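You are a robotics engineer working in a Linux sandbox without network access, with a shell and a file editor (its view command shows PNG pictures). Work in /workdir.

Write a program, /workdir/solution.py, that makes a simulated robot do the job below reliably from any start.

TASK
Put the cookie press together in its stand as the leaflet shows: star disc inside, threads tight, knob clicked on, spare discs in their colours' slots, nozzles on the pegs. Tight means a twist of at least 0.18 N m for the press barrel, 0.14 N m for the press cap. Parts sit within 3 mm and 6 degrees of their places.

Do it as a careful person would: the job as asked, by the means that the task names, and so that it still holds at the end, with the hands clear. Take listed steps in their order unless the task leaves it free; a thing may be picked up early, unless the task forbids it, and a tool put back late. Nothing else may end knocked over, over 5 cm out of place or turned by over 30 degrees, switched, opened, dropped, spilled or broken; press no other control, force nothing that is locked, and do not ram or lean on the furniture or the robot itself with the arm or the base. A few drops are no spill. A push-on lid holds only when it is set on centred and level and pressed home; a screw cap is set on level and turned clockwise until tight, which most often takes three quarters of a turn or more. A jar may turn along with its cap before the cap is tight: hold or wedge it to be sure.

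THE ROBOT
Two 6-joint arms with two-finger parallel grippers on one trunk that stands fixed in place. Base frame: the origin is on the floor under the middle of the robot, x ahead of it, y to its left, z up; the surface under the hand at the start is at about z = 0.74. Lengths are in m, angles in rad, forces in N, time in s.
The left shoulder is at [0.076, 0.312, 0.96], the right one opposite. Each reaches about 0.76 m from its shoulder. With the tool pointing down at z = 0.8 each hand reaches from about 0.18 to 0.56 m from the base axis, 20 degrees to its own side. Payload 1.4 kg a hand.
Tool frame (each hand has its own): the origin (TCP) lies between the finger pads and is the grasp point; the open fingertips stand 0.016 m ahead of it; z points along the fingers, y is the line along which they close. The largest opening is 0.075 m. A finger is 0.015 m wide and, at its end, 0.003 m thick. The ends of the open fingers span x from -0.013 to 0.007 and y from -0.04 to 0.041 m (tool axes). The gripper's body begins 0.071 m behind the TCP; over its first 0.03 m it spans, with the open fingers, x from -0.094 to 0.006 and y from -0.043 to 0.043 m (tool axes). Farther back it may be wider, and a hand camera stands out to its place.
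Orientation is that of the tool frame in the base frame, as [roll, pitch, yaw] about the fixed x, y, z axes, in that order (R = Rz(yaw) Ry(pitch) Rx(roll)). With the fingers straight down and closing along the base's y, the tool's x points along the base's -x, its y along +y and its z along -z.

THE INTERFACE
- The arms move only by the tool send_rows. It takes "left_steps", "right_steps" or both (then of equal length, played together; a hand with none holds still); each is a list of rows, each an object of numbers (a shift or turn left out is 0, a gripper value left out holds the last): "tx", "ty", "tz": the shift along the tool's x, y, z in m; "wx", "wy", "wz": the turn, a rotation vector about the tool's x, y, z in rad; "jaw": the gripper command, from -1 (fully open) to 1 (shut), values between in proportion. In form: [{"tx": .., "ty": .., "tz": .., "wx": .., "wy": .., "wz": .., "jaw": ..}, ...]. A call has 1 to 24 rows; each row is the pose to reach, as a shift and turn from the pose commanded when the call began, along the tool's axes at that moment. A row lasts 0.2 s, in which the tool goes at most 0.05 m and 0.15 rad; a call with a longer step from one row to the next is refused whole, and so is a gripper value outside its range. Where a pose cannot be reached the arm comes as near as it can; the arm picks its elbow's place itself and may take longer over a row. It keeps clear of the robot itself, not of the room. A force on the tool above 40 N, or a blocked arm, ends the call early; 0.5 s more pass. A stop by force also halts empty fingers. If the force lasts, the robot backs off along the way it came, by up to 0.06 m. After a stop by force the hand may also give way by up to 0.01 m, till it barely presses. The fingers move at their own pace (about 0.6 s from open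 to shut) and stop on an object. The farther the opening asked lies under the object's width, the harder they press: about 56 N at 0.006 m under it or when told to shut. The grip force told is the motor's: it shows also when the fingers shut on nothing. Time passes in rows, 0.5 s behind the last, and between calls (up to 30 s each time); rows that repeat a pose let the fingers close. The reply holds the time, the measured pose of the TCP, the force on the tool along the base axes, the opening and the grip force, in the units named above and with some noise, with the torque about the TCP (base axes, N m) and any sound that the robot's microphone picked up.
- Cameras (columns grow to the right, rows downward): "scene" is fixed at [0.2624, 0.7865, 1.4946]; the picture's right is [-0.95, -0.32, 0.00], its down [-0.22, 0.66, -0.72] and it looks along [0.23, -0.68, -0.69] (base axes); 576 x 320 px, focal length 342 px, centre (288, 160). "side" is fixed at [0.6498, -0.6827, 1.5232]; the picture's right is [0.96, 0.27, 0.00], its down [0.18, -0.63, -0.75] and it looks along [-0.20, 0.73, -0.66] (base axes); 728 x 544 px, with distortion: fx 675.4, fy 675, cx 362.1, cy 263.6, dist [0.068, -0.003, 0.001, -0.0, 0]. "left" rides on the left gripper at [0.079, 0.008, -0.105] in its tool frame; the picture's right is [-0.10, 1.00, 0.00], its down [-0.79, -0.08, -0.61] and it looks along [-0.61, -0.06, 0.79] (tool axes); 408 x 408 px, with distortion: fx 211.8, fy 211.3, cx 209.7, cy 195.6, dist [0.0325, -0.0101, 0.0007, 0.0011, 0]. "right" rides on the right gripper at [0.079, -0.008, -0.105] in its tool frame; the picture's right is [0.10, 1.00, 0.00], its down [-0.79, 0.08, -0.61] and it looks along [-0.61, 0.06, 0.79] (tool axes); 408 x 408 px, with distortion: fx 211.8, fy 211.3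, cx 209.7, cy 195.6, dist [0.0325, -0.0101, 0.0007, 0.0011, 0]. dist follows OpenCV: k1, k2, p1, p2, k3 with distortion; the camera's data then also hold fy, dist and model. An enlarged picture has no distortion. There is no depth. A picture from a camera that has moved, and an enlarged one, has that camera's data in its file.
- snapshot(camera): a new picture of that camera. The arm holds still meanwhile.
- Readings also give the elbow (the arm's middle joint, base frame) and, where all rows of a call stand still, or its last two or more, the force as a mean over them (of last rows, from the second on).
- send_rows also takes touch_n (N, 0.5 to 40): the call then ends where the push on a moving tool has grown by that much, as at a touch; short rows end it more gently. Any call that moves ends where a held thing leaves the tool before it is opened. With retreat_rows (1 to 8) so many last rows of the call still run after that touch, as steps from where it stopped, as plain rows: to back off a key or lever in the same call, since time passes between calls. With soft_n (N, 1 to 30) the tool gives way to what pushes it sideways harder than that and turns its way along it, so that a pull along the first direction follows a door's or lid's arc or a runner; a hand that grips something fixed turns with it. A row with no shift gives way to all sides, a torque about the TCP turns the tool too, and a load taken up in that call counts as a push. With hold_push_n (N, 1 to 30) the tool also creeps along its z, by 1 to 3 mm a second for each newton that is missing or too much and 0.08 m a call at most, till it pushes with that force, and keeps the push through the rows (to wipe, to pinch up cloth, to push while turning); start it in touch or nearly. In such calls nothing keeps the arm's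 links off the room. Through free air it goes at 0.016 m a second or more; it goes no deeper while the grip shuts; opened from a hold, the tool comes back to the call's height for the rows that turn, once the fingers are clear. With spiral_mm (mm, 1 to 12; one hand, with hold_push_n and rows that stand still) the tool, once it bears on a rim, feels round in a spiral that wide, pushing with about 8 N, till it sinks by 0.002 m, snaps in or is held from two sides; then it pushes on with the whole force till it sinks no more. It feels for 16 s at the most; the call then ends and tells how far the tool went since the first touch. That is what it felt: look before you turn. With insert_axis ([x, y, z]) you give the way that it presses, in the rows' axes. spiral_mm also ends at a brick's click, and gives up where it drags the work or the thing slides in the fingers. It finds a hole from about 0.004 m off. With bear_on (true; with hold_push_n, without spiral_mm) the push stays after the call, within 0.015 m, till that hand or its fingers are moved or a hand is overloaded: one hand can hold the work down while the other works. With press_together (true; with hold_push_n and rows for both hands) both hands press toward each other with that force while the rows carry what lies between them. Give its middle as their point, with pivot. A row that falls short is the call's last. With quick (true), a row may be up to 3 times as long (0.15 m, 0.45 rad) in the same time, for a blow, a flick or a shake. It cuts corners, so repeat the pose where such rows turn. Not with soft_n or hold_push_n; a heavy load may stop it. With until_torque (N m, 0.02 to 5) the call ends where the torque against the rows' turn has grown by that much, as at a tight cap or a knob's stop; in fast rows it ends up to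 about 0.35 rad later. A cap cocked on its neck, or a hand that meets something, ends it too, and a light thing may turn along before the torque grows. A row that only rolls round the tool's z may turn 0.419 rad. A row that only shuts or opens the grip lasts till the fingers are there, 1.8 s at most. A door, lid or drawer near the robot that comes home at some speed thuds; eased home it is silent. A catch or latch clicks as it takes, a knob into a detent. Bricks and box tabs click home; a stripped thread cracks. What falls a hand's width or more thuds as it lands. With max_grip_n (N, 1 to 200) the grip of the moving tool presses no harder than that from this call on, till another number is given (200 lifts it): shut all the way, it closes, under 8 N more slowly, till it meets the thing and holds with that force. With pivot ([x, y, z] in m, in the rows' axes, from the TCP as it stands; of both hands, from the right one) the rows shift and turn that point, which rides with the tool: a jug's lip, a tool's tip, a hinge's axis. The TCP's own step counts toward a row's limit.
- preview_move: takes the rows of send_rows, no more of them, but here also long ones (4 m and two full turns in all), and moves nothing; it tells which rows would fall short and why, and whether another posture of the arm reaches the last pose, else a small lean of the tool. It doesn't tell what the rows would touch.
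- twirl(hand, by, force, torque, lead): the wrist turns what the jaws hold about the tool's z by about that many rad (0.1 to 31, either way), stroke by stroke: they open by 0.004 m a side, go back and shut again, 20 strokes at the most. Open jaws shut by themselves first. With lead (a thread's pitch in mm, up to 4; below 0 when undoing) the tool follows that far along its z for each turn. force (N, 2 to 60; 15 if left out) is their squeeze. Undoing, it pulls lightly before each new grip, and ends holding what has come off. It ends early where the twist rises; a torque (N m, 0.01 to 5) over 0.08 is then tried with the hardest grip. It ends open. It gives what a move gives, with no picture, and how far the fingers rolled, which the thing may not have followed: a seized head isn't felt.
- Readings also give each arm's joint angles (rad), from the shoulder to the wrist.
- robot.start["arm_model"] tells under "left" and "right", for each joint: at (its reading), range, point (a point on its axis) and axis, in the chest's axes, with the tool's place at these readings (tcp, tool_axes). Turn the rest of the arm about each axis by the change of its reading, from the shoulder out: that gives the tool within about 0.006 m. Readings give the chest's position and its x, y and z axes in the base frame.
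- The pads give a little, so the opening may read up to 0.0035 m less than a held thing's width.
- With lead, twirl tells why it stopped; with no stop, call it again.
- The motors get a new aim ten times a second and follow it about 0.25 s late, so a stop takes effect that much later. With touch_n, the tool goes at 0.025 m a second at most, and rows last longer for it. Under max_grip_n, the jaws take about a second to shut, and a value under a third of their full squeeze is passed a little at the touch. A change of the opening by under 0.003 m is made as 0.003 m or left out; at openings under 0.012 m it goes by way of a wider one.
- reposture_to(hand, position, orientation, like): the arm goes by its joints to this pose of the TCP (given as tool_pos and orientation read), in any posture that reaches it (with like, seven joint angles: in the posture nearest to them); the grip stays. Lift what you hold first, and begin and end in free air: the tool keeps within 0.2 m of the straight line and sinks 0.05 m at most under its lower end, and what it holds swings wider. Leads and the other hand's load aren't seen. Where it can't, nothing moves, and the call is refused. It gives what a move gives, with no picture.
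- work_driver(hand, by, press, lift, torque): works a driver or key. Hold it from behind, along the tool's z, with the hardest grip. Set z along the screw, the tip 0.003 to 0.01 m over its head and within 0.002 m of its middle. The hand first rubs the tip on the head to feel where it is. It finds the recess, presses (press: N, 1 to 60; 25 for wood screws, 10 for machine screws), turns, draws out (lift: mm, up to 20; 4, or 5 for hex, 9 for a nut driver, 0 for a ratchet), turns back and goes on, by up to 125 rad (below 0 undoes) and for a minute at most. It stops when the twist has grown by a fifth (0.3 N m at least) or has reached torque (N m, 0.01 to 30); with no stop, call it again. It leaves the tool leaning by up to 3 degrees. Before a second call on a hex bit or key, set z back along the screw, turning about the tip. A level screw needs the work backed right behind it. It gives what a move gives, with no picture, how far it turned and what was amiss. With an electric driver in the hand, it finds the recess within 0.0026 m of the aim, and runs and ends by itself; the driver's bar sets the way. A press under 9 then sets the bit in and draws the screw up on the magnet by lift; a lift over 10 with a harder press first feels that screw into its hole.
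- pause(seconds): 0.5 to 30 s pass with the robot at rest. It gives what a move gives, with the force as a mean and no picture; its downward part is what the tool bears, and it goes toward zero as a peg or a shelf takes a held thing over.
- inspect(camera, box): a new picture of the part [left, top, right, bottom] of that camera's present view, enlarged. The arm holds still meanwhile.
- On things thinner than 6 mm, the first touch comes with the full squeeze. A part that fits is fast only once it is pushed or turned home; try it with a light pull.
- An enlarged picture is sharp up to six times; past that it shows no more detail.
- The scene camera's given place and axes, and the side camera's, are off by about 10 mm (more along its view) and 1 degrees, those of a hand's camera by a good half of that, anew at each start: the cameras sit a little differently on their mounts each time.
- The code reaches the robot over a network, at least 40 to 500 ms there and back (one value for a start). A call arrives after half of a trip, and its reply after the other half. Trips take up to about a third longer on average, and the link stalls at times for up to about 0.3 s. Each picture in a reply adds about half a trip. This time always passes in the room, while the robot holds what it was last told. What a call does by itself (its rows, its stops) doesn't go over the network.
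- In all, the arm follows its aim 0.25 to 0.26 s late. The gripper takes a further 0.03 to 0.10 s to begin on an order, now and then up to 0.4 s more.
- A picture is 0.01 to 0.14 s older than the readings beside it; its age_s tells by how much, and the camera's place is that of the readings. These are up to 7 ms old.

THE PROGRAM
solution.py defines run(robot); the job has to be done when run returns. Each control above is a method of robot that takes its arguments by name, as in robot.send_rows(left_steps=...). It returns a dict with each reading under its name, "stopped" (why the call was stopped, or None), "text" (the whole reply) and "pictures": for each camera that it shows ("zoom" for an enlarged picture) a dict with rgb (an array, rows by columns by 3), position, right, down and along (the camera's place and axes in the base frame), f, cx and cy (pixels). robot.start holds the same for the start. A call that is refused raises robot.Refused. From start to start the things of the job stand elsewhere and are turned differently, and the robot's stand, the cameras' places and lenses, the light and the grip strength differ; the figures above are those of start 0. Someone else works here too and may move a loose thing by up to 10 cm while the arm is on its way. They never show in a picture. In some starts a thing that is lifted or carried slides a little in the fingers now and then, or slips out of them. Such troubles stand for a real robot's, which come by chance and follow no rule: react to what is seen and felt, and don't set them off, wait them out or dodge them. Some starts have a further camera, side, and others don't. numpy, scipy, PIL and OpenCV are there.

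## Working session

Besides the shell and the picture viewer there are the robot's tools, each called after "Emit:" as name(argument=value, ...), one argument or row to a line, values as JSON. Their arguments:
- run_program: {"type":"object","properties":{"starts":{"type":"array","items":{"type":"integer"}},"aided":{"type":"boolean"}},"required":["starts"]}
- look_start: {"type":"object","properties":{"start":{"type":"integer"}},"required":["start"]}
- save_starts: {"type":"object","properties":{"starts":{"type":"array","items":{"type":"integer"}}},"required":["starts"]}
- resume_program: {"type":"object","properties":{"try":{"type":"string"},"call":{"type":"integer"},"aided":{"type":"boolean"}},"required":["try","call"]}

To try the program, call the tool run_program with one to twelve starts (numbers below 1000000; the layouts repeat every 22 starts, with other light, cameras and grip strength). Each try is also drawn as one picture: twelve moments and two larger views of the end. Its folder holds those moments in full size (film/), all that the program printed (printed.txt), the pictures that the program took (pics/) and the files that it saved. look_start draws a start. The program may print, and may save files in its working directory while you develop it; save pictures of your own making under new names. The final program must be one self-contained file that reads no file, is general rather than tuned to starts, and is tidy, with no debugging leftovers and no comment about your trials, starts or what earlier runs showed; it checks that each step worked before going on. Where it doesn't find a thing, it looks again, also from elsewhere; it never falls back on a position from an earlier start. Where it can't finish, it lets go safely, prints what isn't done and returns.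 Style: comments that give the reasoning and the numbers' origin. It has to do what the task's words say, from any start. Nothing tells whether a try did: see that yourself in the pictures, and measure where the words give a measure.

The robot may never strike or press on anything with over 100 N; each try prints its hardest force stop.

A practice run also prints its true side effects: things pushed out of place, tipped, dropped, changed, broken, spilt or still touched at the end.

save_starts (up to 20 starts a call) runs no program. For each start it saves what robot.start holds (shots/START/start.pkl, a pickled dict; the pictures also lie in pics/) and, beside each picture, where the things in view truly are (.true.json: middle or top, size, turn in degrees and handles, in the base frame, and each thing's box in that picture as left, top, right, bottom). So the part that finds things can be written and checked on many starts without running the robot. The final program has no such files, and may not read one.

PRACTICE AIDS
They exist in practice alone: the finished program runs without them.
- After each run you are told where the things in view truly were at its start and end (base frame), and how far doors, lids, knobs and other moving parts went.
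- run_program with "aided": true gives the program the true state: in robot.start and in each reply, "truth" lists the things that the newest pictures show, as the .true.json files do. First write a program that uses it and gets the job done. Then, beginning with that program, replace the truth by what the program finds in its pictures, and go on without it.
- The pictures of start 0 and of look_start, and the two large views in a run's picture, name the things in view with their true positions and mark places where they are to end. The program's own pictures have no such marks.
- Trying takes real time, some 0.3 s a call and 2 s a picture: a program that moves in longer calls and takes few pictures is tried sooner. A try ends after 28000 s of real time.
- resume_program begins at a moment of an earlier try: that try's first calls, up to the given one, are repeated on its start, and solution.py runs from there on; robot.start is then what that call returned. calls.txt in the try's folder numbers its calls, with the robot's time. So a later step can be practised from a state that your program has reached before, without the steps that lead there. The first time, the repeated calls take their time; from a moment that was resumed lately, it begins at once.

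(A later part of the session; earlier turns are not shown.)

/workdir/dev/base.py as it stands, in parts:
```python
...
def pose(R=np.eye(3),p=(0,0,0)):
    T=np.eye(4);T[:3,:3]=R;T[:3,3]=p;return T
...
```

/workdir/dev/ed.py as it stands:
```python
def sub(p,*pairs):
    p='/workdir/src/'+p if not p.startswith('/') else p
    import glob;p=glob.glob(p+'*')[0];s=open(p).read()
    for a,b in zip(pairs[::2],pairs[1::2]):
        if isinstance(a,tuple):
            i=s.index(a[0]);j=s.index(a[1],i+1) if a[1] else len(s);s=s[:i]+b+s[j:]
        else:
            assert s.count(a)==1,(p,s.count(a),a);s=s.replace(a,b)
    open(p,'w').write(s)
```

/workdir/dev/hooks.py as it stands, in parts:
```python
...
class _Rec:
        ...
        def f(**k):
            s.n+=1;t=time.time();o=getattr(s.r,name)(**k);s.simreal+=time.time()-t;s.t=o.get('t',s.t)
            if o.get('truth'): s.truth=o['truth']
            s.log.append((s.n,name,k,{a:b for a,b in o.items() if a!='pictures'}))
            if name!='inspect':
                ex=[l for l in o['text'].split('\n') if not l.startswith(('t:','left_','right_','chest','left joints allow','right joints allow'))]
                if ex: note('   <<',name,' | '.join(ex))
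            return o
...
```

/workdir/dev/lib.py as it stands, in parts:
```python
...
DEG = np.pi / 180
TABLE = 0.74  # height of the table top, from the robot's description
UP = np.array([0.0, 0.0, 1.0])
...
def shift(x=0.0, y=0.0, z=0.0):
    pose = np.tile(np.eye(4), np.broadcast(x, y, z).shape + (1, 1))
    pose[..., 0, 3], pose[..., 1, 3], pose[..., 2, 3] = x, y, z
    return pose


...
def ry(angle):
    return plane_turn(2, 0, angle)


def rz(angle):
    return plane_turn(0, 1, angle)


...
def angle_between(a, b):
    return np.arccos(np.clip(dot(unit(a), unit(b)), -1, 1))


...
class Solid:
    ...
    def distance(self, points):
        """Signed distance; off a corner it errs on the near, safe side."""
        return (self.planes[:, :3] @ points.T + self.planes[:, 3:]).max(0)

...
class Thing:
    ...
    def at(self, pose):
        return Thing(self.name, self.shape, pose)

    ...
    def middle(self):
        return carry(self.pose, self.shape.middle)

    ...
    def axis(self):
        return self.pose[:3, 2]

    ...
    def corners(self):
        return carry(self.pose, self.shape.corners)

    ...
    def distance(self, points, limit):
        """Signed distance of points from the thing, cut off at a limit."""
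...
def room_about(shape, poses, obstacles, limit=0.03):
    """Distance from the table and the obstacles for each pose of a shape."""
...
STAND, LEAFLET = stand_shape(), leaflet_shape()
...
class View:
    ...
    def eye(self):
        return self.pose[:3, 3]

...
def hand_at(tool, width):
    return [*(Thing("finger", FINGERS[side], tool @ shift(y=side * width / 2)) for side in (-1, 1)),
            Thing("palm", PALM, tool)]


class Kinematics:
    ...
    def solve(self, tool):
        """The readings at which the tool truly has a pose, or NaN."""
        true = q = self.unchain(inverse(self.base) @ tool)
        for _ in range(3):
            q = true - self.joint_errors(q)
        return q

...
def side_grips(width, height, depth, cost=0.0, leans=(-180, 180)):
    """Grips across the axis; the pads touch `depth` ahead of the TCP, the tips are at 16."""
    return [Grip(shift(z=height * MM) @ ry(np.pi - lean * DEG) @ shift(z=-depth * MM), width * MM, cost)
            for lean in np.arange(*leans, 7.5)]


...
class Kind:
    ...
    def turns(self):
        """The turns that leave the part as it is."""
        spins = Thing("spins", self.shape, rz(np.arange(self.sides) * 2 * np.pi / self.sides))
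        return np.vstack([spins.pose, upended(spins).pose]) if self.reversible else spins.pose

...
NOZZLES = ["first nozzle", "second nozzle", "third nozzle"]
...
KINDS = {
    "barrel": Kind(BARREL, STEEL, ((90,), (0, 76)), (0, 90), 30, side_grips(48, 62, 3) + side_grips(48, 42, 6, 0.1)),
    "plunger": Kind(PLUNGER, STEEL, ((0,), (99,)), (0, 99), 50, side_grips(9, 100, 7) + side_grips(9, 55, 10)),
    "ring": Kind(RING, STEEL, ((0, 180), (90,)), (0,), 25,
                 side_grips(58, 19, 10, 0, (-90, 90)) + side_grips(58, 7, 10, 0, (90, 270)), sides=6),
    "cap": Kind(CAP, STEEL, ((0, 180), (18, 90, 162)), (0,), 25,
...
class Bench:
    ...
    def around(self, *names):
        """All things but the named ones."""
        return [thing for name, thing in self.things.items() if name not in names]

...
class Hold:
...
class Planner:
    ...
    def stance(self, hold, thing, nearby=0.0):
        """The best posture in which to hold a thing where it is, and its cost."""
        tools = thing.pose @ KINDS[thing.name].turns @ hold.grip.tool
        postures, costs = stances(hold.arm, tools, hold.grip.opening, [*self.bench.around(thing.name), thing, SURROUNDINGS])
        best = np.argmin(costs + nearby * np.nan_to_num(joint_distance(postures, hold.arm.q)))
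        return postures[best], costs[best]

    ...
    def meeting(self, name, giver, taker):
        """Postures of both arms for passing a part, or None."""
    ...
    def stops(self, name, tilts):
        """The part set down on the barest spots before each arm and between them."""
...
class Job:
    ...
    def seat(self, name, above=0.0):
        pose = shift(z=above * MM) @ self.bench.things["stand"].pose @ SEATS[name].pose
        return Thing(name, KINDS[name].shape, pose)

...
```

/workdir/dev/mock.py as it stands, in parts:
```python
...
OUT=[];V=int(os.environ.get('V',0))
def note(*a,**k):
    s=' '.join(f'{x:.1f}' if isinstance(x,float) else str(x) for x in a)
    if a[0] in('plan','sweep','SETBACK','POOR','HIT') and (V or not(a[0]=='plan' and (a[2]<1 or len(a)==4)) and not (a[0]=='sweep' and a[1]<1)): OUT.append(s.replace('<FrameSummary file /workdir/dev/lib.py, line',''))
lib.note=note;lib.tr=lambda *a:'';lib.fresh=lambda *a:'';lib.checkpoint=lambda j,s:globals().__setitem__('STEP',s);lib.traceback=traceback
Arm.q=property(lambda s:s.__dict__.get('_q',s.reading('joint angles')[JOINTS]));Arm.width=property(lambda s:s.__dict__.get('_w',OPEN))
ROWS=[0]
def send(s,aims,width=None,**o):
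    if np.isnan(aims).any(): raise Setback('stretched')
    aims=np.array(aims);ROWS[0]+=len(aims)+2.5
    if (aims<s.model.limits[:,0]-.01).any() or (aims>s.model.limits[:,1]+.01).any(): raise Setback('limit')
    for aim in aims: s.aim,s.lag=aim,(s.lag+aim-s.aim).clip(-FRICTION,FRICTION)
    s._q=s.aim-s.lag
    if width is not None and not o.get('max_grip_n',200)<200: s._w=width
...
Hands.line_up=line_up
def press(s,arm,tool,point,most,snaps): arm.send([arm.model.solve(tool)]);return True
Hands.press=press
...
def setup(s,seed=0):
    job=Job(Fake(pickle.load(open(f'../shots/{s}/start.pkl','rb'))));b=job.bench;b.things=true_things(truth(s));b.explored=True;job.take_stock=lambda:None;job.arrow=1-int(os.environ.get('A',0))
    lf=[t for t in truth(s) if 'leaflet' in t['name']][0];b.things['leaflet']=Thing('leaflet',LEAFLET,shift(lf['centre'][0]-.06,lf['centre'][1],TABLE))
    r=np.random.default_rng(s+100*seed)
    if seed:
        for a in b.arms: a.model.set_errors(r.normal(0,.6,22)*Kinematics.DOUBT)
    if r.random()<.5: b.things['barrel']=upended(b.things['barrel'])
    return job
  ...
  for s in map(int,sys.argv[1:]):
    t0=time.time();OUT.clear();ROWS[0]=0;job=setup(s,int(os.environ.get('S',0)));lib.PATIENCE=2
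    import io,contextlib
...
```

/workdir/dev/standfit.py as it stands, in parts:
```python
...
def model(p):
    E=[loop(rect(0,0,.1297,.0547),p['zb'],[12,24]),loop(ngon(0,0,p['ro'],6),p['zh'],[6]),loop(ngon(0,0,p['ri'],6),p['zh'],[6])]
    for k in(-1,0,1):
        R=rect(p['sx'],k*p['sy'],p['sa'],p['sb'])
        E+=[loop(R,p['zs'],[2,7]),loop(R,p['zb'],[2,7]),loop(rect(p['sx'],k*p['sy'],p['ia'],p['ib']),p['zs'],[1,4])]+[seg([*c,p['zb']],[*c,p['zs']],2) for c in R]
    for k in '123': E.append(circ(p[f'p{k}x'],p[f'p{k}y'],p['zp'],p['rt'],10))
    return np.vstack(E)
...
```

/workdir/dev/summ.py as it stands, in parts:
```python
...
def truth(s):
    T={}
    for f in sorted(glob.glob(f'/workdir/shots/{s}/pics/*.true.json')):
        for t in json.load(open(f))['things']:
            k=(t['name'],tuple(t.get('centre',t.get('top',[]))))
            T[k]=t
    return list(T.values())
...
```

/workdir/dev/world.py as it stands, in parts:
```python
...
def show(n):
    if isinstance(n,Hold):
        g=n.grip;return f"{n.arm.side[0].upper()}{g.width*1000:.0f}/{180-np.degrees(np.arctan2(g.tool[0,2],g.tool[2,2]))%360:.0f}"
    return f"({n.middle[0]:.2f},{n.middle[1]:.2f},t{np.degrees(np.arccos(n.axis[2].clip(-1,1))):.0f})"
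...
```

```bash
cd /workdir/dev; python3 - <<'E'
from ed import sub
sub('/workdir/dev/mock.py',("    lf=[t for","    r=np.random"),"    b.things['leaflet']=Thing('leaflet',LEAFLET,shift(*b.things['stand'].middle[:2]+(.255,0),TABLE))\n")
E
cat > all.sh <<'E'
#!/bin/bash
cd /workdir/dev; python3 mock.py 0 1 2 3 4 5 6 7 8 9 10 > /tmp/a.txt 2>&1 & sleep 2; python3 mock.py 11 12 13 14 15 16 17 18 19 20 21 > /tmp/b.txt 2>&1; wait; cat /tmp/a.txt /tmp/b.txt | cut -c1-${W:-900}
E
A=1 bash all.sh
```

```text
0 22s Not done: red disc, green disc, first nozzle, second nozzle, | SETBACK red disc the red disc does not sit right [ 2184 in run>,  2148 in fit>] | SETBACK red disc the red disc does not sit right [ 2184 in run>,  2148 in fit>] | plan blue disc 1.6 R47/-67 L2/180 (0.55,0.15,t90) | plan blue disc 1.4 L2/180 (0.55,0.15,t90) | SETBACK green disc the green disc does not sit right [ 2184 in run>,  2148 in fit>] | SETBACK green disc the green disc does not sit right [ 2184 in run>,  2148 in fit>] | SETBACK first nozzle the first nozzle does not sit right [ 2184 in run>,  2148 in fit>] | SETBACK first nozzle the first nozzle does not sit right [ 2184 in run>,  2148 in fit>] | SETBACK second nozzle the second nozzle does not sit right [ 2184 in run>,  2148 in fit>] | SETBACK second nozzle the second nozzle does not sit right [ 2184 in run>,  2148 in fit>] | SETBACK ring the ring does not sit 
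1 17s Not done: green disc, first nozzle, second nozzle, third noz | plan red disc 1.2 R47/-52 (0.62,-0.03,t90) | SETBACK green disc the green disc does not sit right [ 2184 in run>,  2148 in fit>] | SETBACK green disc the green disc does not sit right [ 2184 in run>,  2148 in fit>] | SETBACK first nozzle the first nozzle does not sit right [ 2184 in run>,  2148 in fit>] | SETBACK first nozzle the first nozzle does not sit right [ 2184 in run>,  2148 in fit>] | SETBACK second nozzle the second nozzle does not sit right [ 2184 in run>,  2148 in fit>] | SETBACK second nozzle the second nozzle does not sit right [ 2184 in run>,  2148 in fit>] | SETBACK third nozzle the third nozzle does not sit right [ 2184 in run>,  2148 in fit>] | SETBACK third nozzle the third nozzle does not sit right [ 2184 in run>,  2148 in fit>] | SETBACK ring the ring does not sit right [ 2184 in run>,  2148 in fit>
2 24s Not done: blue disc, first nozzle, second nozzle, ring, star | SETBACK blue disc the blue disc does not sit right [ 2184 in run>,  2148 in fit>] | SETBACK blue disc the blue disc does not sit right [ 2184 in run>,  2148 in fit>] | SETBACK first nozzle the first nozzle does not sit right [ 2184 in run>,  2148 in fit>] | SETBACK first nozzle the first nozzle does not sit right [ 2184 in run>,  2148 in fit>] | SETBACK second nozzle the second nozzle does not sit right [ 2184 in run>,  2148 in fit>] | SETBACK second nozzle the second nozzle does not sit right [ 2184 in run>,  2148 in fit>] | SETBACK ring the ring does not sit right [ 2184 in run>,  2148 in fit>] | SETBACK ring the ring does not sit right [ 2184 in run>,  2148 in fit>]
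3 60s Not done: blue disc, green disc, first nozzle, barrel, plung | plan red disc 1.6 R47/-75 L2/180 (0.59,0.11,t90) | plan red disc 1.4 L2/180 (0.59,0.11,t90) | plan blue disc 1.5 R47/-45 (0.58,0.08,t90) | SETBACK blue disc the blue disc does not sit right [ 2184 in run>,  2148 in fit>] | SETBACK blue disc the blue disc does not sit right [ 2184 in run>,  2148 in fit>] | plan green disc 1.2 R47/-52 (0.56,0.05,t90) | SETBACK green disc the green disc does not sit right [ 2184 in run>,  2148 in fit>] | SETBACK green disc the green disc does not sit right [ 2184 in run>,  2148 in fit>] | plan first nozzle inf | SETBACK first nozzle no way to get the first nozzle to its place [ 2184 in run>,  2139 in fit>,  2105 in insert>,  2094 in bring>] | plan first nozzle inf | SETBACK first nozzle no way to get the first nozzle to its place [ 2184 in run>,  2139 in fit>,  2105 in insert>,  2094 in br
4 65s Not done: third nozzle, plunger, cap, knob | SETBACK red disc the red disc does not sit right [ 2184 in run>,  2148 in fit>] | plan third nozzle inf | SETBACK third nozzle no way to get the third nozzle to its place [ 2184 in run>,  2139 in fit>,  2105 in insert>,  2094 in bring>] | plan third nozzle inf | SETBACK third nozzle no way to get the third nozzle to its place [ 2184 in run>,  2139 in fit>,  2105 in insert>,  2094 in bring>] | plan star disc 1.6 R47/22 (0.46,0.11,t0) | arrow l 75deg 0.22 | arrow l 21deg 0.25 | arrow r 9deg 0.32 | arrow r 18deg 0.34 | SETBACK barrel the barrel does not sit right [ 2184 in run>,  2148 in fit>] | SETBACK plunger the plunger does not sit right [ 2184 in run>,  2148 in fit>] | SETBACK plunger the plunger does not sit right [ 2184 in run>,  2148 in fit>]
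5 50s Not done: first nozzle, second nozzle, third nozzle, ring, s | SETBACK red disc the red disc does not sit right [ 2184 in run>,  2148 in fit>] | SETBACK blue disc the blue disc does not sit right [ 2184 in run>,  2148 in fit>] | SETBACK first nozzle the first nozzle does not sit right [ 2184 in run>,  2148 in fit>] | SETBACK first nozzle the first nozzle does not sit right [ 2184 in run>,  2148 in fit>] | SETBACK second nozzle the second nozzle does not sit right [ 2184 in run>,  2148 in fit>] | SETBACK second nozzle the second nozzle does not sit right [ 2184 in run>,  2148 in fit>] | plan third nozzle inf | SETBACK third nozzle no way to get the third nozzle to its place [ 2184 in run>,  2139 in fit>,  2105 in insert>,  2094 in bring>] | plan third nozzle inf | SETBACK third nozzle no way to get the third nozzle to its place [ 2184 in run>,  2139 in fit>,  2105 in insert>,  2094 
6 16s Not done: red disc, first nozzle, second nozzle, third nozzl | SETBACK red disc the red disc does not sit right [ 2184 in run>,  2148 in fit>] | SETBACK red disc the red disc does not sit right [ 2184 in run>,  2148 in fit>] | plan blue disc 1.6 R47/-75 L2/180 (0.55,0.26,t90) | plan blue disc 1.4 L2/180 (0.55,0.26,t90) | plan green disc 1.5 R47/-82 L2/180 (0.58,0.26,t90) | plan green disc 1.4 L2/180 (0.58,0.26,t90) | SETBACK green disc the green disc does not sit right [ 2184 in run>,  2148 in fit>] | SETBACK first nozzle the first nozzle does not sit right [ 2184 in run>,  2148 in fit>] | SETBACK first nozzle the first nozzle does not sit right [ 2184 in run>,  2148 in fit>] | SETBACK second nozzle the second nozzle does not sit right [ 2184 in run>,  2148 in fit>] | SETBACK second nozzle the second nozzle does not sit right [ 2184 in run>,  2148 in fit>] | SETBACK third nozzle th
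7 54s Not done: first nozzle, second nozzle, third nozzle, ring, s | SETBACK red disc the red disc does not sit right [ 2184 in run>,  2148 in fit>] | SETBACK blue disc the blue disc does not sit right [ 2184 in run>,  2148 in fit>] | plan green disc 1.2 R47/-52 (0.47,0.17,t90) | SETBACK green disc the green disc does not sit right [ 2184 in run>,  2148 in fit>] | plan first nozzle inf | SETBACK first nozzle no way to get the first nozzle to its place [ 2184 in run>,  2139 in fit>,  2105 in insert>,  2094 in bring>] | plan first nozzle inf | SETBACK first nozzle no way to get the first nozzle to its place [ 2184 in run>,  2139 in fit>,  2105 in insert>,  2094 in bring>] | SETBACK second nozzle the second nozzle does not sit right [ 2184 in run>,  2148 in fit>] | SETBACK second nozzle the second nozzle does not sit right [ 2184 in run>,  2148 in fit>] | SETBACK third nozzle the third nozz
8 22s Not done: first nozzle, second nozzle, third nozzle, ring, s | SETBACK red disc the red disc does not sit right [ 2184 in run>,  2148 in fit>] | SETBACK blue disc the blue disc does not sit right [ 2184 in run>,  2148 in fit>] | SETBACK green disc the green disc does not sit right [ 2184 in run>,  2148 in fit>] | SETBACK first nozzle the first nozzle does not sit right [ 2184 in run>,  2148 in fit>] | SETBACK first nozzle the first nozzle does not sit right [ 2184 in run>,  2148 in fit>] | SETBACK second nozzle the second nozzle does not sit right [ 2184 in run>,  2148 in fit>] | SETBACK second nozzle the second nozzle does not sit right [ 2184 in run>,  2148 in fit>] | SETBACK third nozzle the third nozzle does not sit right [ 2184 in run>,  2148 in fit>] | SETBACK third nozzle the third nozzle does not sit right [ 2184 in run>,  2148 in fit>] | SETBACK ring the ring does not sit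 
9 16s Not done: red disc, blue disc, first nozzle, second nozzle,  | SETBACK red disc the red disc does not sit right [ 2184 in run>,  2148 in fit>] | SETBACK red disc the red disc does not sit right [ 2184 in run>,  2148 in fit>] | plan blue disc 1.3 R2/180 (0.54,0.12,t90) | SETBACK blue disc the blue disc does not sit right [ 2184 in run>,  2148 in fit>] | SETBACK blue disc the blue disc does not sit right [ 2184 in run>,  2148 in fit>] | SETBACK first nozzle the first nozzle does not sit right [ 2184 in run>,  2148 in fit>] | SETBACK first nozzle the first nozzle does not sit right [ 2184 in run>,  2148 in fit>] | SETBACK second nozzle the second nozzle does not sit right [ 2184 in run>,  2148 in fit>] | SETBACK second nozzle the second nozzle does not sit right [ 2184 in run>,  2148 in fit>] | SETBACK ring the ring does not sit right [ 2184 in run>,  2148 in fit>] | SETBACK ring the 
10 17s Not done: green disc, first nozzle, second nozzle, third noz | SETBACK red disc the red disc does not sit right [ 2184 in run>,  2148 in fit>] | SETBACK green disc the green disc does not sit right [ 2184 in run>,  2148 in fit>] | SETBACK green disc the green disc does not sit right [ 2184 in run>,  2148 in fit>] | SETBACK first nozzle the first nozzle does not sit right [ 2184 in run>,  2148 in fit>] | SETBACK first nozzle the first nozzle does not sit right [ 2184 in run>,  2148 in fit>] | SETBACK second nozzle the second nozzle does not sit right [ 2184 in run>,  2148 in fit>] | SETBACK second nozzle the second nozzle does not sit right [ 2184 in run>,  2148 in fit>] | SETBACK third nozzle the third nozzle does not sit right [ 2184 in run>,  2148 in fit>] | SETBACK third nozzle the third nozzle does not sit right [ 2184 in run>,  2148 in fit>] | SETBACK ring the ring does not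 s
11 23s Not done: first nozzle, second nozzle, third nozzle, ring, s | SETBACK red disc the red disc does not sit right [ 2184 in run>,  2148 in fit>] | SETBACK green disc the green disc does not sit right [ 2184 in run>,  2148 in fit>] | SETBACK first nozzle the first nozzle does not sit right [ 2184 in run>,  2148 in fit>] | SETBACK first nozzle the first nozzle does not sit right [ 2184 in run>,  2148 in fit>] | SETBACK second nozzle the second nozzle does not sit right [ 2184 in run>,  2148 in fit>] | SETBACK second nozzle the second nozzle does not sit right [ 2184 in run>,  2148 in fit>] | SETBACK third nozzle the third nozzle does not sit right [ 2184 in run>,  2148 in fit>] | SETBACK third nozzle the third nozzle does not sit right [ 2184 in run>,  2148 in fit>] | SETBACK ring the ring does not sit right [ 2184 in run>,  2148 in fit>] | SETBACK ring the ring does not sit right [ 2
12 53s Not done: red disc, green disc, first nozzle, second nozzle, | SETBACK red disc the red disc does not sit right [ 2184 in run>,  2148 in fit>] | SETBACK red disc the red disc does not sit right [ 2184 in run>,  2148 in fit>] | plan blue disc 1.7 R47/-75 L2/180 (0.57,0.05,t90) | plan blue disc 1.4 L2/180 (0.57,0.05,t90) | SETBACK green disc the green disc does not sit right [ 2184 in run>,  2148 in fit>] | SETBACK green disc the green disc does not sit right [ 2184 in run>,  2148 in fit>] | plan first nozzle 2.5 L25/-128 R25/15 (0.42,0.01,t0) | plan first nozzle 1.9 R25/15 (0.42,0.01,t0) | SETBACK first nozzle the first nozzle does not sit right [ 2184 in run>,  2148 in fit>] | SETBACK first nozzle the first nozzle does not sit right [ 2184 in run>,  2148 in fit>] | SETBACK second nozzle the second nozzle does not sit right [ 2184 in run>,  2148 in fit>] | SETBACK second nozzle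 the
13 31s Not done: first nozzle, second nozzle, third nozzle, barrel, | plan blue disc 1.9 R47/-67 (0.52,0.04,t90) | SETBACK first nozzle the first nozzle does not sit right [ 2184 in run>,  2148 in fit>] | SETBACK first nozzle the first nozzle does not sit right [ 2184 in run>,  2148 in fit>] | plan second nozzle 4.1 L25/-128 R25/15 (0.32,0.03,t0) L25/22 (0.59,0.22,t0) | plan second nozzle 3.0 R25/15 (0.32,0.03,t0) L25/22 (0.59,0.22,t0) | plan second nozzle 1.1 (0.32,0.03,t0) L25/22 (0.59,0.22,t0) | SETBACK second nozzle the second nozzle does not sit right [ 2184 in run>,  2148 in fit>] | SETBACK second nozzle the second nozzle does not sit right [ 2184 in run>,  2148 in fit>] | SETBACK third nozzle the third nozzle does not sit right [ 2184 in run>,  2148 in fit>] | SETBACK third nozzle the third nozzle does not sit right [ 2184 in run>,  2148 in fit>] | plan star disc 1.8 L47/45 (0.56,
14 20s Not done: first nozzle, second nozzle, third nozzle, ring, s | SETBACK red disc the red disc does not sit right [ 2184 in run>,  2148 in fit>] | SETBACK green disc the green disc does not sit right [ 2184 in run>,  2148 in fit>] | SETBACK first nozzle the first nozzle does not sit right [ 2184 in run>,  2148 in fit>] | SETBACK first nozzle the first nozzle does not sit right [ 2184 in run>,  2148 in fit>] | SETBACK second nozzle the second nozzle does not sit right [ 2184 in run>,  2148 in fit>] | SETBACK second nozzle the second nozzle does not sit right [ 2184 in run>,  2148 in fit>] | plan third nozzle inf | SETBACK third nozzle no way to get the third nozzle to its place [ 2184 in run>,  2139 in fit>,  2105 in insert>,  2094 in bring>] | plan third nozzle inf | SETBACK third nozzle no way to get the third nozzle to its place [ 2184 in run>,  2139 in fit>,  2105 in insert>,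  20
15 32s Not done: first nozzle, second nozzle, third nozzle, plunger | SETBACK red disc the red disc does not sit right [ 2184 in run>,  2148 in fit>] | SETBACK blue disc the blue disc does not sit right [ 2184 in run>,  2148 in fit>] | SETBACK first nozzle the first nozzle does not sit right [ 2184 in run>,  2148 in fit>] | SETBACK first nozzle the first nozzle does not sit right [ 2184 in run>,  2148 in fit>] | SETBACK second nozzle the second nozzle does not sit right [ 2184 in run>,  2148 in fit>] | SETBACK second nozzle the second nozzle does not sit right [ 2184 in run>,  2148 in fit>] | SETBACK third nozzle the third nozzle does not sit right [ 2184 in run>,  2148 in fit>] | SETBACK third nozzle the third nozzle does not sit right [ 2184 in run>,  2148 in fit>] | arrow l 86deg 0.23 | arrow l 21deg 0.22 | arrow r 5deg 0.24 | arrow r 12deg 0.30 | POOR plunger stand [17] register | SE
16 22s Not done: blue disc, green disc, first nozzle, second nozzle | SETBACK blue disc the blue disc does not sit right [ 2184 in run>,  2148 in fit>] | SETBACK blue disc the blue disc does not sit right [ 2184 in run>,  2148 in fit>] | SETBACK green disc the green disc does not sit right [ 2184 in run>,  2148 in fit>] | SETBACK green disc the green disc does not sit right [ 2184 in run>,  2148 in fit>] | SETBACK first nozzle the first nozzle does not sit right [ 2184 in run>,  2148 in fit>] | SETBACK first nozzle the first nozzle does not sit right [ 2184 in run>,  2148 in fit>] | SETBACK second nozzle the second nozzle does not sit right [ 2184 in run>,  2148 in fit>] | SETBACK second nozzle the second nozzle does not sit right [ 2184 in run>,  2148 in fit>] | SETBACK third nozzle the third nozzle does not sit right [ 2184 in run>,  2148 in fit>] | SETBACK third nozzle the third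 nozzl
17 20s Not done: red disc, green disc, first nozzle, second nozzle, | SETBACK red disc the red disc does not sit right [ 2184 in run>,  2148 in fit>] | SETBACK red disc the red disc does not sit right [ 2184 in run>,  2148 in fit>] | SETBACK green disc the green disc does not sit right [ 2184 in run>,  2148 in fit>] | SETBACK green disc the green disc does not sit right [ 2184 in run>,  2148 in fit>] | SETBACK first nozzle the first nozzle does not sit right [ 2184 in run>,  2148 in fit>] | SETBACK first nozzle the first nozzle does not sit right [ 2184 in run>,  2148 in fit>] | SETBACK second nozzle the second nozzle does not sit right [ 2184 in run>,  2148 in fit>] | SETBACK second nozzle the second nozzle does not sit right [ 2184 in run>,  2148 in fit>] | SETBACK third nozzle the third nozzle does not sit right [ 2184 in run>,  2148 in fit>] | SETBACK third nozzle the third nozzle do
18 45s Not done: green disc, first nozzle, second nozzle, third noz | plan red disc 1.5 R2/180 L47/-90 (0.48,0.24,t90) | plan red disc 1.5 L47/-90 (0.48,0.24,t90) | plan blue disc 1.5 R2/180 L47/-90 (0.51,0.24,t90) | plan blue disc 1.5 L47/-90 (0.51,0.24,t90) | plan green disc 1.6 R47/-75 L2/180 (0.54,0.25,t90) | plan green disc 1.4 L2/180 (0.54,0.25,t90) | SETBACK green disc the green disc does not sit right [ 2184 in run>,  2148 in fit>] | SETBACK green disc the green disc does not sit right [ 2184 in run>,  2148 in fit>] | plan first nozzle inf | SETBACK first nozzle no way to get the first nozzle to its place [ 2184 in run>,  2139 in fit>,  2105 in insert>,  2094 in bring>] | plan first nozzle inf | SETBACK first nozzle no way to get the first nozzle to its place [ 2184 in run>,  2139 in fit>,  2105 in insert>,  2094 in bring>] | SETBACK second nozzle the second nozzle does not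 sit r
19 24s Not done: first nozzle, second nozzle, third nozzle, ring, s | SETBACK red disc the red disc does not sit right [ 2184 in run>,  2148 in fit>] | SETBACK green disc the green disc does not sit right [ 2184 in run>,  2148 in fit>] | SETBACK first nozzle the first nozzle does not sit right [ 2184 in run>,  2148 in fit>] | SETBACK first nozzle the first nozzle does not sit right [ 2184 in run>,  2148 in fit>] | SETBACK second nozzle the second nozzle does not sit right [ 2184 in run>,  2148 in fit>] | SETBACK second nozzle the second nozzle does not sit right [ 2184 in run>,  2148 in fit>] | SETBACK third nozzle the third nozzle does not sit right [ 2184 in run>,  2148 in fit>] | SETBACK third nozzle the third nozzle does not sit right [ 2184 in run>,  2148 in fit>] | SETBACK ring the ring does not sit right [ 2184 in run>,  2148 in fit>] | SETBACK ring the ring does not sit right [ 2
20 24s Not done: red disc, first nozzle, second nozzle, barrel, plu | plan red disc 1.2 R47/-38 (0.58,0.07,t90) | SETBACK red disc the red disc does not sit right [ 2184 in run>,  2148 in fit>] | SETBACK red disc the red disc does not sit right [ 2184 in run>,  2148 in fit>] | plan blue disc 1.4 R47/-45 (0.58,0.04,t90) | SETBACK green disc the green disc does not sit right [ 2184 in run>,  2148 in fit>] | SETBACK first nozzle the first nozzle does not sit right [ 2184 in run>,  2148 in fit>] | SETBACK first nozzle the first nozzle does not sit right [ 2184 in run>,  2148 in fit>] | SETBACK second nozzle the second nozzle does not sit right [ 2184 in run>,  2148 in fit>] | SETBACK second nozzle the second nozzle does not sit right [ 2184 in run>,  2148 in fit>] | plan star disc 1.3 R47/22 (0.49,0.06,t0) | arrow l 24deg 0.29 | arrow l 45deg 0.32 | plan barrel 1.6 L48/135 R48/38 (0.49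,0.06,
21 25s Not done: first nozzle, ring, star disc, barrel, plunger, ca | SETBACK green disc the green disc does not sit right [ 2184 in run>,  2148 in fit>] | SETBACK first nozzle the first nozzle does not sit right [ 2184 in run>,  2148 in fit>] | SETBACK first nozzle the first nozzle does not sit right [ 2184 in run>,  2148 in fit>] | SETBACK second nozzle the second nozzle does not sit right [ 2184 in run>,  2148 in fit>] | SETBACK third nozzle the third nozzle does not sit right [ 2184 in run>,  2148 in fit>] | SETBACK ring the ring does not sit right [ 2184 in run>,  2148 in fit>] | SETBACK ring the ring does not sit right [ 2184 in run>,  2148 in fit>]
```

```bash
cd /workdir/dev; python3 - <<'E'
from ed import sub
sub('/workdir/dev/mock.py',"arm.send([arm.model.solve(tool)]);return True","arm.send([arm.model.solve(tool)]);arm._q=arm.aim;return True",
("def note(","lib.note=note"),'''def note(*a,**k):
    if a[0]=='SETBACK': OUT.append(f'SETBACK {a[2]} '+'>'.join(f.name for f in a[3][-3:]))
    elif a[0]=='plan':
        if a[2]>2.6 or V: OUT.append(f'{a[1]} {a[2]:.1f} '+' '.join(a[3:-1]))
    elif a[0] in('POOR','HIT') or a[0]=='sweep' and (V or a[1]>1): OUT.append(' '.join(f'{x:.1f}' if isinstance(x,float) else str(x) for x in a))
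''',"lib.PATIENCE=2","lib.PATIENCE=1")
E
A=1 W=600 bash all.sh
```

```text
0 25s ok | arrow l 80deg 0.22 | arrow l 22deg 0.25 | arrow r 11deg 0.27 | arrow r 14deg 0.21
1 17s Not done: plunger, cap, knob | arrow l 21deg 0.24 | arrow l 77deg 0.22 | arrow r 25deg 0.32 | arrow r 1deg 0.22 | sweep 1.1 left 21 37.5 | SETBACK the right arm does not reach line_up>line_up>go
2 28s ok | arrow l 22deg 0.24 | arrow l 78deg 0.21 | arrow r 3deg 0.26 | arrow r 24deg 0.28
3 40s Not done: first nozzle | first nozzle inf  | SETBACK no way to get the first nozzle to its place fit>insert>bring | arrow l 22deg 0.25 | arrow l 72deg 0.24 | arrow r 23deg 0.21 | arrow r 6deg 0.24
4 43s Not done: third nozzle | third nozzle inf  | SETBACK no way to get the third nozzle to its place fit>insert>bring | arrow l 75deg 0.23 | arrow l 24deg 0.22 | arrow r 16deg 0.21 | arrow r 10deg 0.22
5 44s Not done: third nozzle | third nozzle inf  | SETBACK no way to get the third nozzle to its place fit>insert>bring | arrow l 27deg 0.26 | arrow l 36deg 0.32 | arrow r 26deg 0.38 | arrow r 1deg 0.24
6 19s ok | arrow l 95deg 0.20 | arrow l 21deg 0.26 | barrel 3.1 L48/-75 R48/68 | arrow r 27deg 0.27 | arrow r 28deg 0.43 | plunger 3.7 R9/-60 (0.30,-0.22,t0) L9/30
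7 36s Not done: first nozzle, plunger, cap, knob | first nozzle inf  | SETBACK no way to get the first nozzle to its place fit>insert>bring | arrow l 87deg 0.20 | arrow l 20deg 0.22 | arrow r 29deg 0.21 | arrow r 12deg 0.26 | SETBACK the right arm does not reach line_up>line_up>go
8 22s Not done: plunger, cap, knob | arrow r 24deg 0.36 | arrow l 30deg 0.24 | arrow r 8deg 0.41 | arrow r 2deg 0.24 | SETBACK the right arm does not reach line_up>line_up>go
9 30s ok | arrow l 50deg 0.21 | arrow l 21deg 0.21 | arrow r 3deg 0.26 | arrow r 24deg 0.28
10 19s ok | arrow l 50deg 0.23 | arrow l 20deg 0.21 | arrow r 9deg 0.26 | arrow r 31deg 0.28
11 25s ok | arrow l 28deg 0.22 | arrow l 35deg 0.24 | arrow r 8deg 0.41 | arrow r 2deg 0.24
12 43s ok | arrow l 21deg 0.25 | arrow r 80deg 0.31 | arrow r 6deg 0.23 | arrow r 16deg 0.23
13 30s ok | second nozzle 4.1 L25/-128 R25/15 (0.32,0.03,t0) L25/22 | second nozzle 3.0 R25/15 (0.32,0.03,t0) L25/22 | arrow l 26deg 0.21 | arrow l 45deg 0.28 | arrow r 9deg 0.30 | arrow r 4deg 0.23 | POOR cap stand [7] register | POOR cap stand [17] register | POOR knob stand [14] register | POOR knob stand [22] register
14 22s Not done: third nozzle | third nozzle inf  | SETBACK no way to get the third nozzle to its place fit>insert>bring | arrow l 63deg 0.27 | arrow l 25deg 0.24 | arrow r 9deg 0.23 | arrow r 23deg 0.39 | POOR plunger stand [15] register | POOR plunger stand [21] register
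15 26s ok | arrow l 84deg 0.21 | arrow l 22deg 0.26 | arrow r 3deg 0.26 | arrow r 24deg 0.28 | POOR plunger stand [16] register | POOR plunger stand [23] register
16 22s ok | arrow l 82deg 0.21 | arrow l 20deg 0.25 | arrow r 7deg 0.23 | arrow r 11deg 0.22
17 21s ok | arrow l 22deg 0.22 | arrow l 37deg 0.24 | arrow r 3deg 0.26 | arrow r 10deg 0.29 | POOR barrel ring [20] line_up | POOR barrel one watcher | POOR plunger stand [17] register | POOR plunger stand [24] register
18 40s Not done: first nozzle | first nozzle inf  | SETBACK no way to get the first nozzle to its place fit>insert>bring | arrow l 20deg 0.25 | arrow l 64deg 0.24 | arrow r 31deg 0.39 | arrow r 28deg 0.27 | POOR plunger stand [9] register | POOR plunger stand [23] register
19 21s Not done: plunger, cap, knob | arrow l 26deg 0.21 | arrow r 27deg 0.26 | arrow r 3deg 0.26 | arrow r 24deg 0.28 | SETBACK the right arm does not reach line_up>line_up>go
20 26s ok | arrow l 26deg 0.22 | arrow l 44deg 0.27 | arrow r 13deg 0.31 | arrow r 5deg 0.25
21 29s ok | arrow r 67deg 0.36 | arrow l 22deg 0.21 | arrow r 3deg 0.21 | arrow r 29deg 0.23
```

```bash
cd /workdir/dev; cat > t28.py <<'E'
from mock import *
for s in (3,4,5,7,12,13,14,18):
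    job=setup(s);b=job.bench;p=job.planner
    n=[n for n in NOZZLES if b.things[n].axis[2]<.5][0];th=b.things[n];k=KINDS[n]
    for d in('red','green','blue'): b.things[d+' disc']=job.seat(d+' disc')
    near=sorted((round(o.distance(th.middle[None],.2)[0]*1000),o.name[:8]) for o in b.around(n))[:4]
    print(s,(th.middle*1000).round(),round(angle_between(th.axis,UP)/DEG),[t['yaw'] for t in truth(s) if 'nozzle' in t['name'] and t['tilt']>50],'low',round((th.corners[:,2].min()-TABLE)*1000,1),near)
    o=[]
    for yaw in range(0,360,30):
        t=th.at(shift(*th.middle)@rz(yaw*DEG)@ry(106*DEG)@shift(*-k.shape.middle));b.things[n]=t
        c=[(p.stance(h,t)[1],show(h)) for h in [Hold(a,g) for a in b.arms for g in k.grips]];c=[x for x in c if np.isfinite(x[0])]
        o.append(f'{yaw}:{len(c)}'+(f'/{min(c)[0]:.1f}' if c else ''))
    print('   ',*o)
E
python3 t28.py
```

```text
3 [675. 384. 750.] 106 [128.0] low -0.1 [(52, 'barrel'), (63, 'plain bo'), (75, 'leaflet'), (105, 'cap')]
    0:4/0.5 30:5/0.1 60:9/0.2 90:11/1.1 120:7/0.8 150:2/1.0 180:4/0.2 210:4/0.2 240:4/0.4 270:10/1.2 300:9/1.1 330:6/0.7
4 [369. 423. 750.] 106 [91.0] low -0.1 [(68, 'plain bo'), (116, 'ring'), (145, 'second n'), (162, 'first no')]
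    0:25/0.0 30:23/0.0 60:26/0.0 90:43/0.0 120:45/0.0 150:37/0.0 180:21/0.0 210:21/0.0 240:26/0.0 270:43/0.0 300:43/0.0 330:34/0.0
5 [657. 237. 750.] 106 [-101.0] low -0.1 [(24, 'plain bo'), (66, 'cap'), (73, 'leaflet'), (134, 'stand')]
    0:5/0.1 30:10/0.2 60:17/1.1 90:20/0.5 120:8/0.2 150:7/0.1 180:4/0.1 210:8/0.1 240:18/0.2 270:23/0.4 300:10/1.1 330:8/0.2
7 [439. 513. 750.] 106 [167.0] low -0.1 [(63, 'plain bo'), (103, 'second n'), (110, 'third no'), (127, 'barrel')]
    0:21/0.0 30:18/0.0 60:21/0.0 90:35/0.0 120:44/0.0 150:33/0.0 180:19/0.0 210:17/0.0 240:18/0.0 270:32/0.0 300:44/0.0 330:35/0.0
12 [371. 374. 750.] 106 [-48.0] low -0.1 [(59, 'plain bo'), (91, 'ring'), (125, 'second n'), (191, 'third no')]
    0:25/0.0 30:25/0.0 60:35/0.0 90:46/0.0 120:43/0.0 150:33/0.0 180:21/0.0 210:21/0.0 240:38/0.0 270:44/0.0 300:40/0.0 330:27/0.0
13 [599. 547. 750.] 106 [43.0] low -0.1 [(47, 'barrel'), (47, 'plain bo'), (118, 'cap'), (135, 'ring')]
    0:9/0.2 30:6/0.1 60:9/0.2 90:11/1.3 120:23/1.0 150:8/0.4 180:6/0.2 210:3/0.4 240:7/0.1 270:10/0.4 300:25/0.2 330:17/0.2
14 [684. 443. 750.] 106 [-75.0] low -0.1 [(49, 'leaflet'), (60, 'barrel'), (62, 'plain bo'), (138, 'cap')]
    0:1/2.8 30:3/0.2 60:5/0.6 90:11/1.1 120:9/1.6 150:4/0.4 180:0 210:0 240:5/1.1 270:9/1.9 300:10/1.1 330:5/0.2
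18 [366. 523. 750.] 106 [100.0] low -0.1 [(58, 'plain bo'), (122, 'barrel'), (125, 'ring'), (200, 'blue dis')]
    0:23/0.0 30:21/0.0 60:23/0.0 90:33/0.0 120:43/0.0 150:37/0.0 180:19/0.0 210:19/0.0 240:21/0.0 270:38/0.0 300:45/0.0 330:39/0.0
```

```bash
cd /workdir/dev; cat > t29.py <<'E'
from mock import *
job=setup(4);b=job.bench;p=job.planner;n='third nozzle';k=KINDS[n];L,R=b.arms
G=k.grips;print(' '*12+''.join('|' if i in(0,12,24,36) else ' ' for i in range(48)))
t0=time.time()
for i in [*range(0,96,2),96]:
    g=G[i];print(f'{show(Hold(L,g)):>9} {i//48} '+''.join('x' if 16<=j%48<=32 and p.meeting(n,Hold(L,g),Hold(R,h)) else '.' for j,h in enumerate(G[:96])))
print(time.time()-t0)
for a in b.arms: print(' '*12+''.join('x' if np.isfinite(p.stance(Hold(a,g),job.seat(n))[1]) else '.' for g in G))
for st in p.stops(n,[0]):
  print(' '*12+''.join('x' if np.isfinite(p.stance(Hold(L,g),st)[1]) else '.' for g in G),show(st))
E
python3 t29.py | cut -c1-130 | awk 'NR==1 || /x/ || NF==1'
```

```text
            |           |           |           |           
 L25/-135 0 ..........................................................................x.....................
 L25/-165 1 ..............................xx...........................................x...xx...............
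 L25/-150 1 ..............................xx........................................xxxx...x................
 L25/-135 1 .........................................................................xx.....................
  L42/180 2 ....................xx...........................................xxxxx..........................
66.23866987228394
            ..................xxxxxxxxxxxxxx..................................xxxxxxxxxxxxxx.................
            .............................xxx............................................xxxx.................
            ...................xxxxxxxxxxxx....................................xxxxxxxxxxxxx................. (0.32,0.29,t0)
            ...................xxxxxxxxxxxx....................................xxxxxxxxxxxxx................. (0.32,0.01,t0)
            ...................xxxx....xxxx.....................................xxx....xxxxx................. (0.29,-0.22,t0)
```

```bash
cd /workdir/dev; cat > t29.py <<'E'
from mock import *
job=setup(4);b=job.bench;p=job.planner;n='third nozzle';k=KINDS[n];L,R=b.arms
def rooms(g,h):
    part=Thing(n,k.shape,shift(z=2));hand=[part,*(l for w in(g.width,g.opening) for l in hand_at(part.pose@g.tool,w))];grips=k.turns@h.tool
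    room,apart=(np.min([room_about(l.shape,part.pose@grips@l.pose,th) for l in hand_at(np.eye(4),w)],axis=0) for w,th in((h.opening,hand[1:]),(h.width,hand[1:])))
    return np.minimum(room,apart).max()*1000
for gh,gd,th,td in((5,12,13,10),(4,12,13,12)):
    print(gh,gd,th,td)
    for g in side_grips(25,gh,gd,0,(60,301))[::2]:
        print(f'{show(Hold(L,g)):>9}',*(f'{rooms(g,h):3.0f}' for h in side_grips(25,th,td,0,(-30,46))[::2]))
E
python3 t29.py > /tmp/o; paste <(head -18 /tmp/o) <(tail -18 /tmp/o)
```

```text
5 12 13 10	4 12 13 12
   L25/60  -2  -5  -9 -11 -13  -6	   L25/60  -2  -6  -8 -11 -13  -4
   L25/75  -2  -2  -4  -5  -5  -2	   L25/75  -1  -2  -4  -4  -2  -2
   L25/90  -1  -2  -2  -2  -2  -2	   L25/90  -1  -1  -2  -2  -2  -1
  L25/105  -1  -1  -1  -1  -1  -1	  L25/105  -1  -1  -1  -0   0  -1
  L25/120  -1  -1  -1   1   1  -0	  L25/120  -1  -1   1   2   3   1
  L25/135  -1  -0   2   3   3   3	  L25/135   0   1   3   5   4   4
  L25/150   0   2   3   4   4   4	  L25/150   2   3   5   5   4   6
  L25/165   2   2   4   4   5   6	  L25/165   3   4   6   5   6   6
  L25/180   3   4   6   4   6   6	  L25/180   4   6   6   6   6   6
 L25/-165   4   5   6   5   6   8	 L25/-165   5   6   6   6   7   6
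 L25/-150   5   5   6   6   7   8	 L25/-150   6   7   7   7   8   7
 L25/-135   4   5   6   5   7   8	 L25/-135   6   7   6   7   8   8
 L25/-120   4   3   6   4   5   7	 L25/-120   5   6   6   6   7   9
 L25/-105   2   2   3   4   4   5	 L25/-105   3   3   5   5   5   7
  L25/-90  -0   1   3   3   3   3	  L25/-90   0   2   3   5   4   5
  L25/-75  -1  -1  -0   1   2  -0	  L25/-75  -0  -1   2   2   4   1
  L25/-60  -1  -2  -2  -1  -1  -2	  L25/-60  -1  -2  -1   0   0  -1
```

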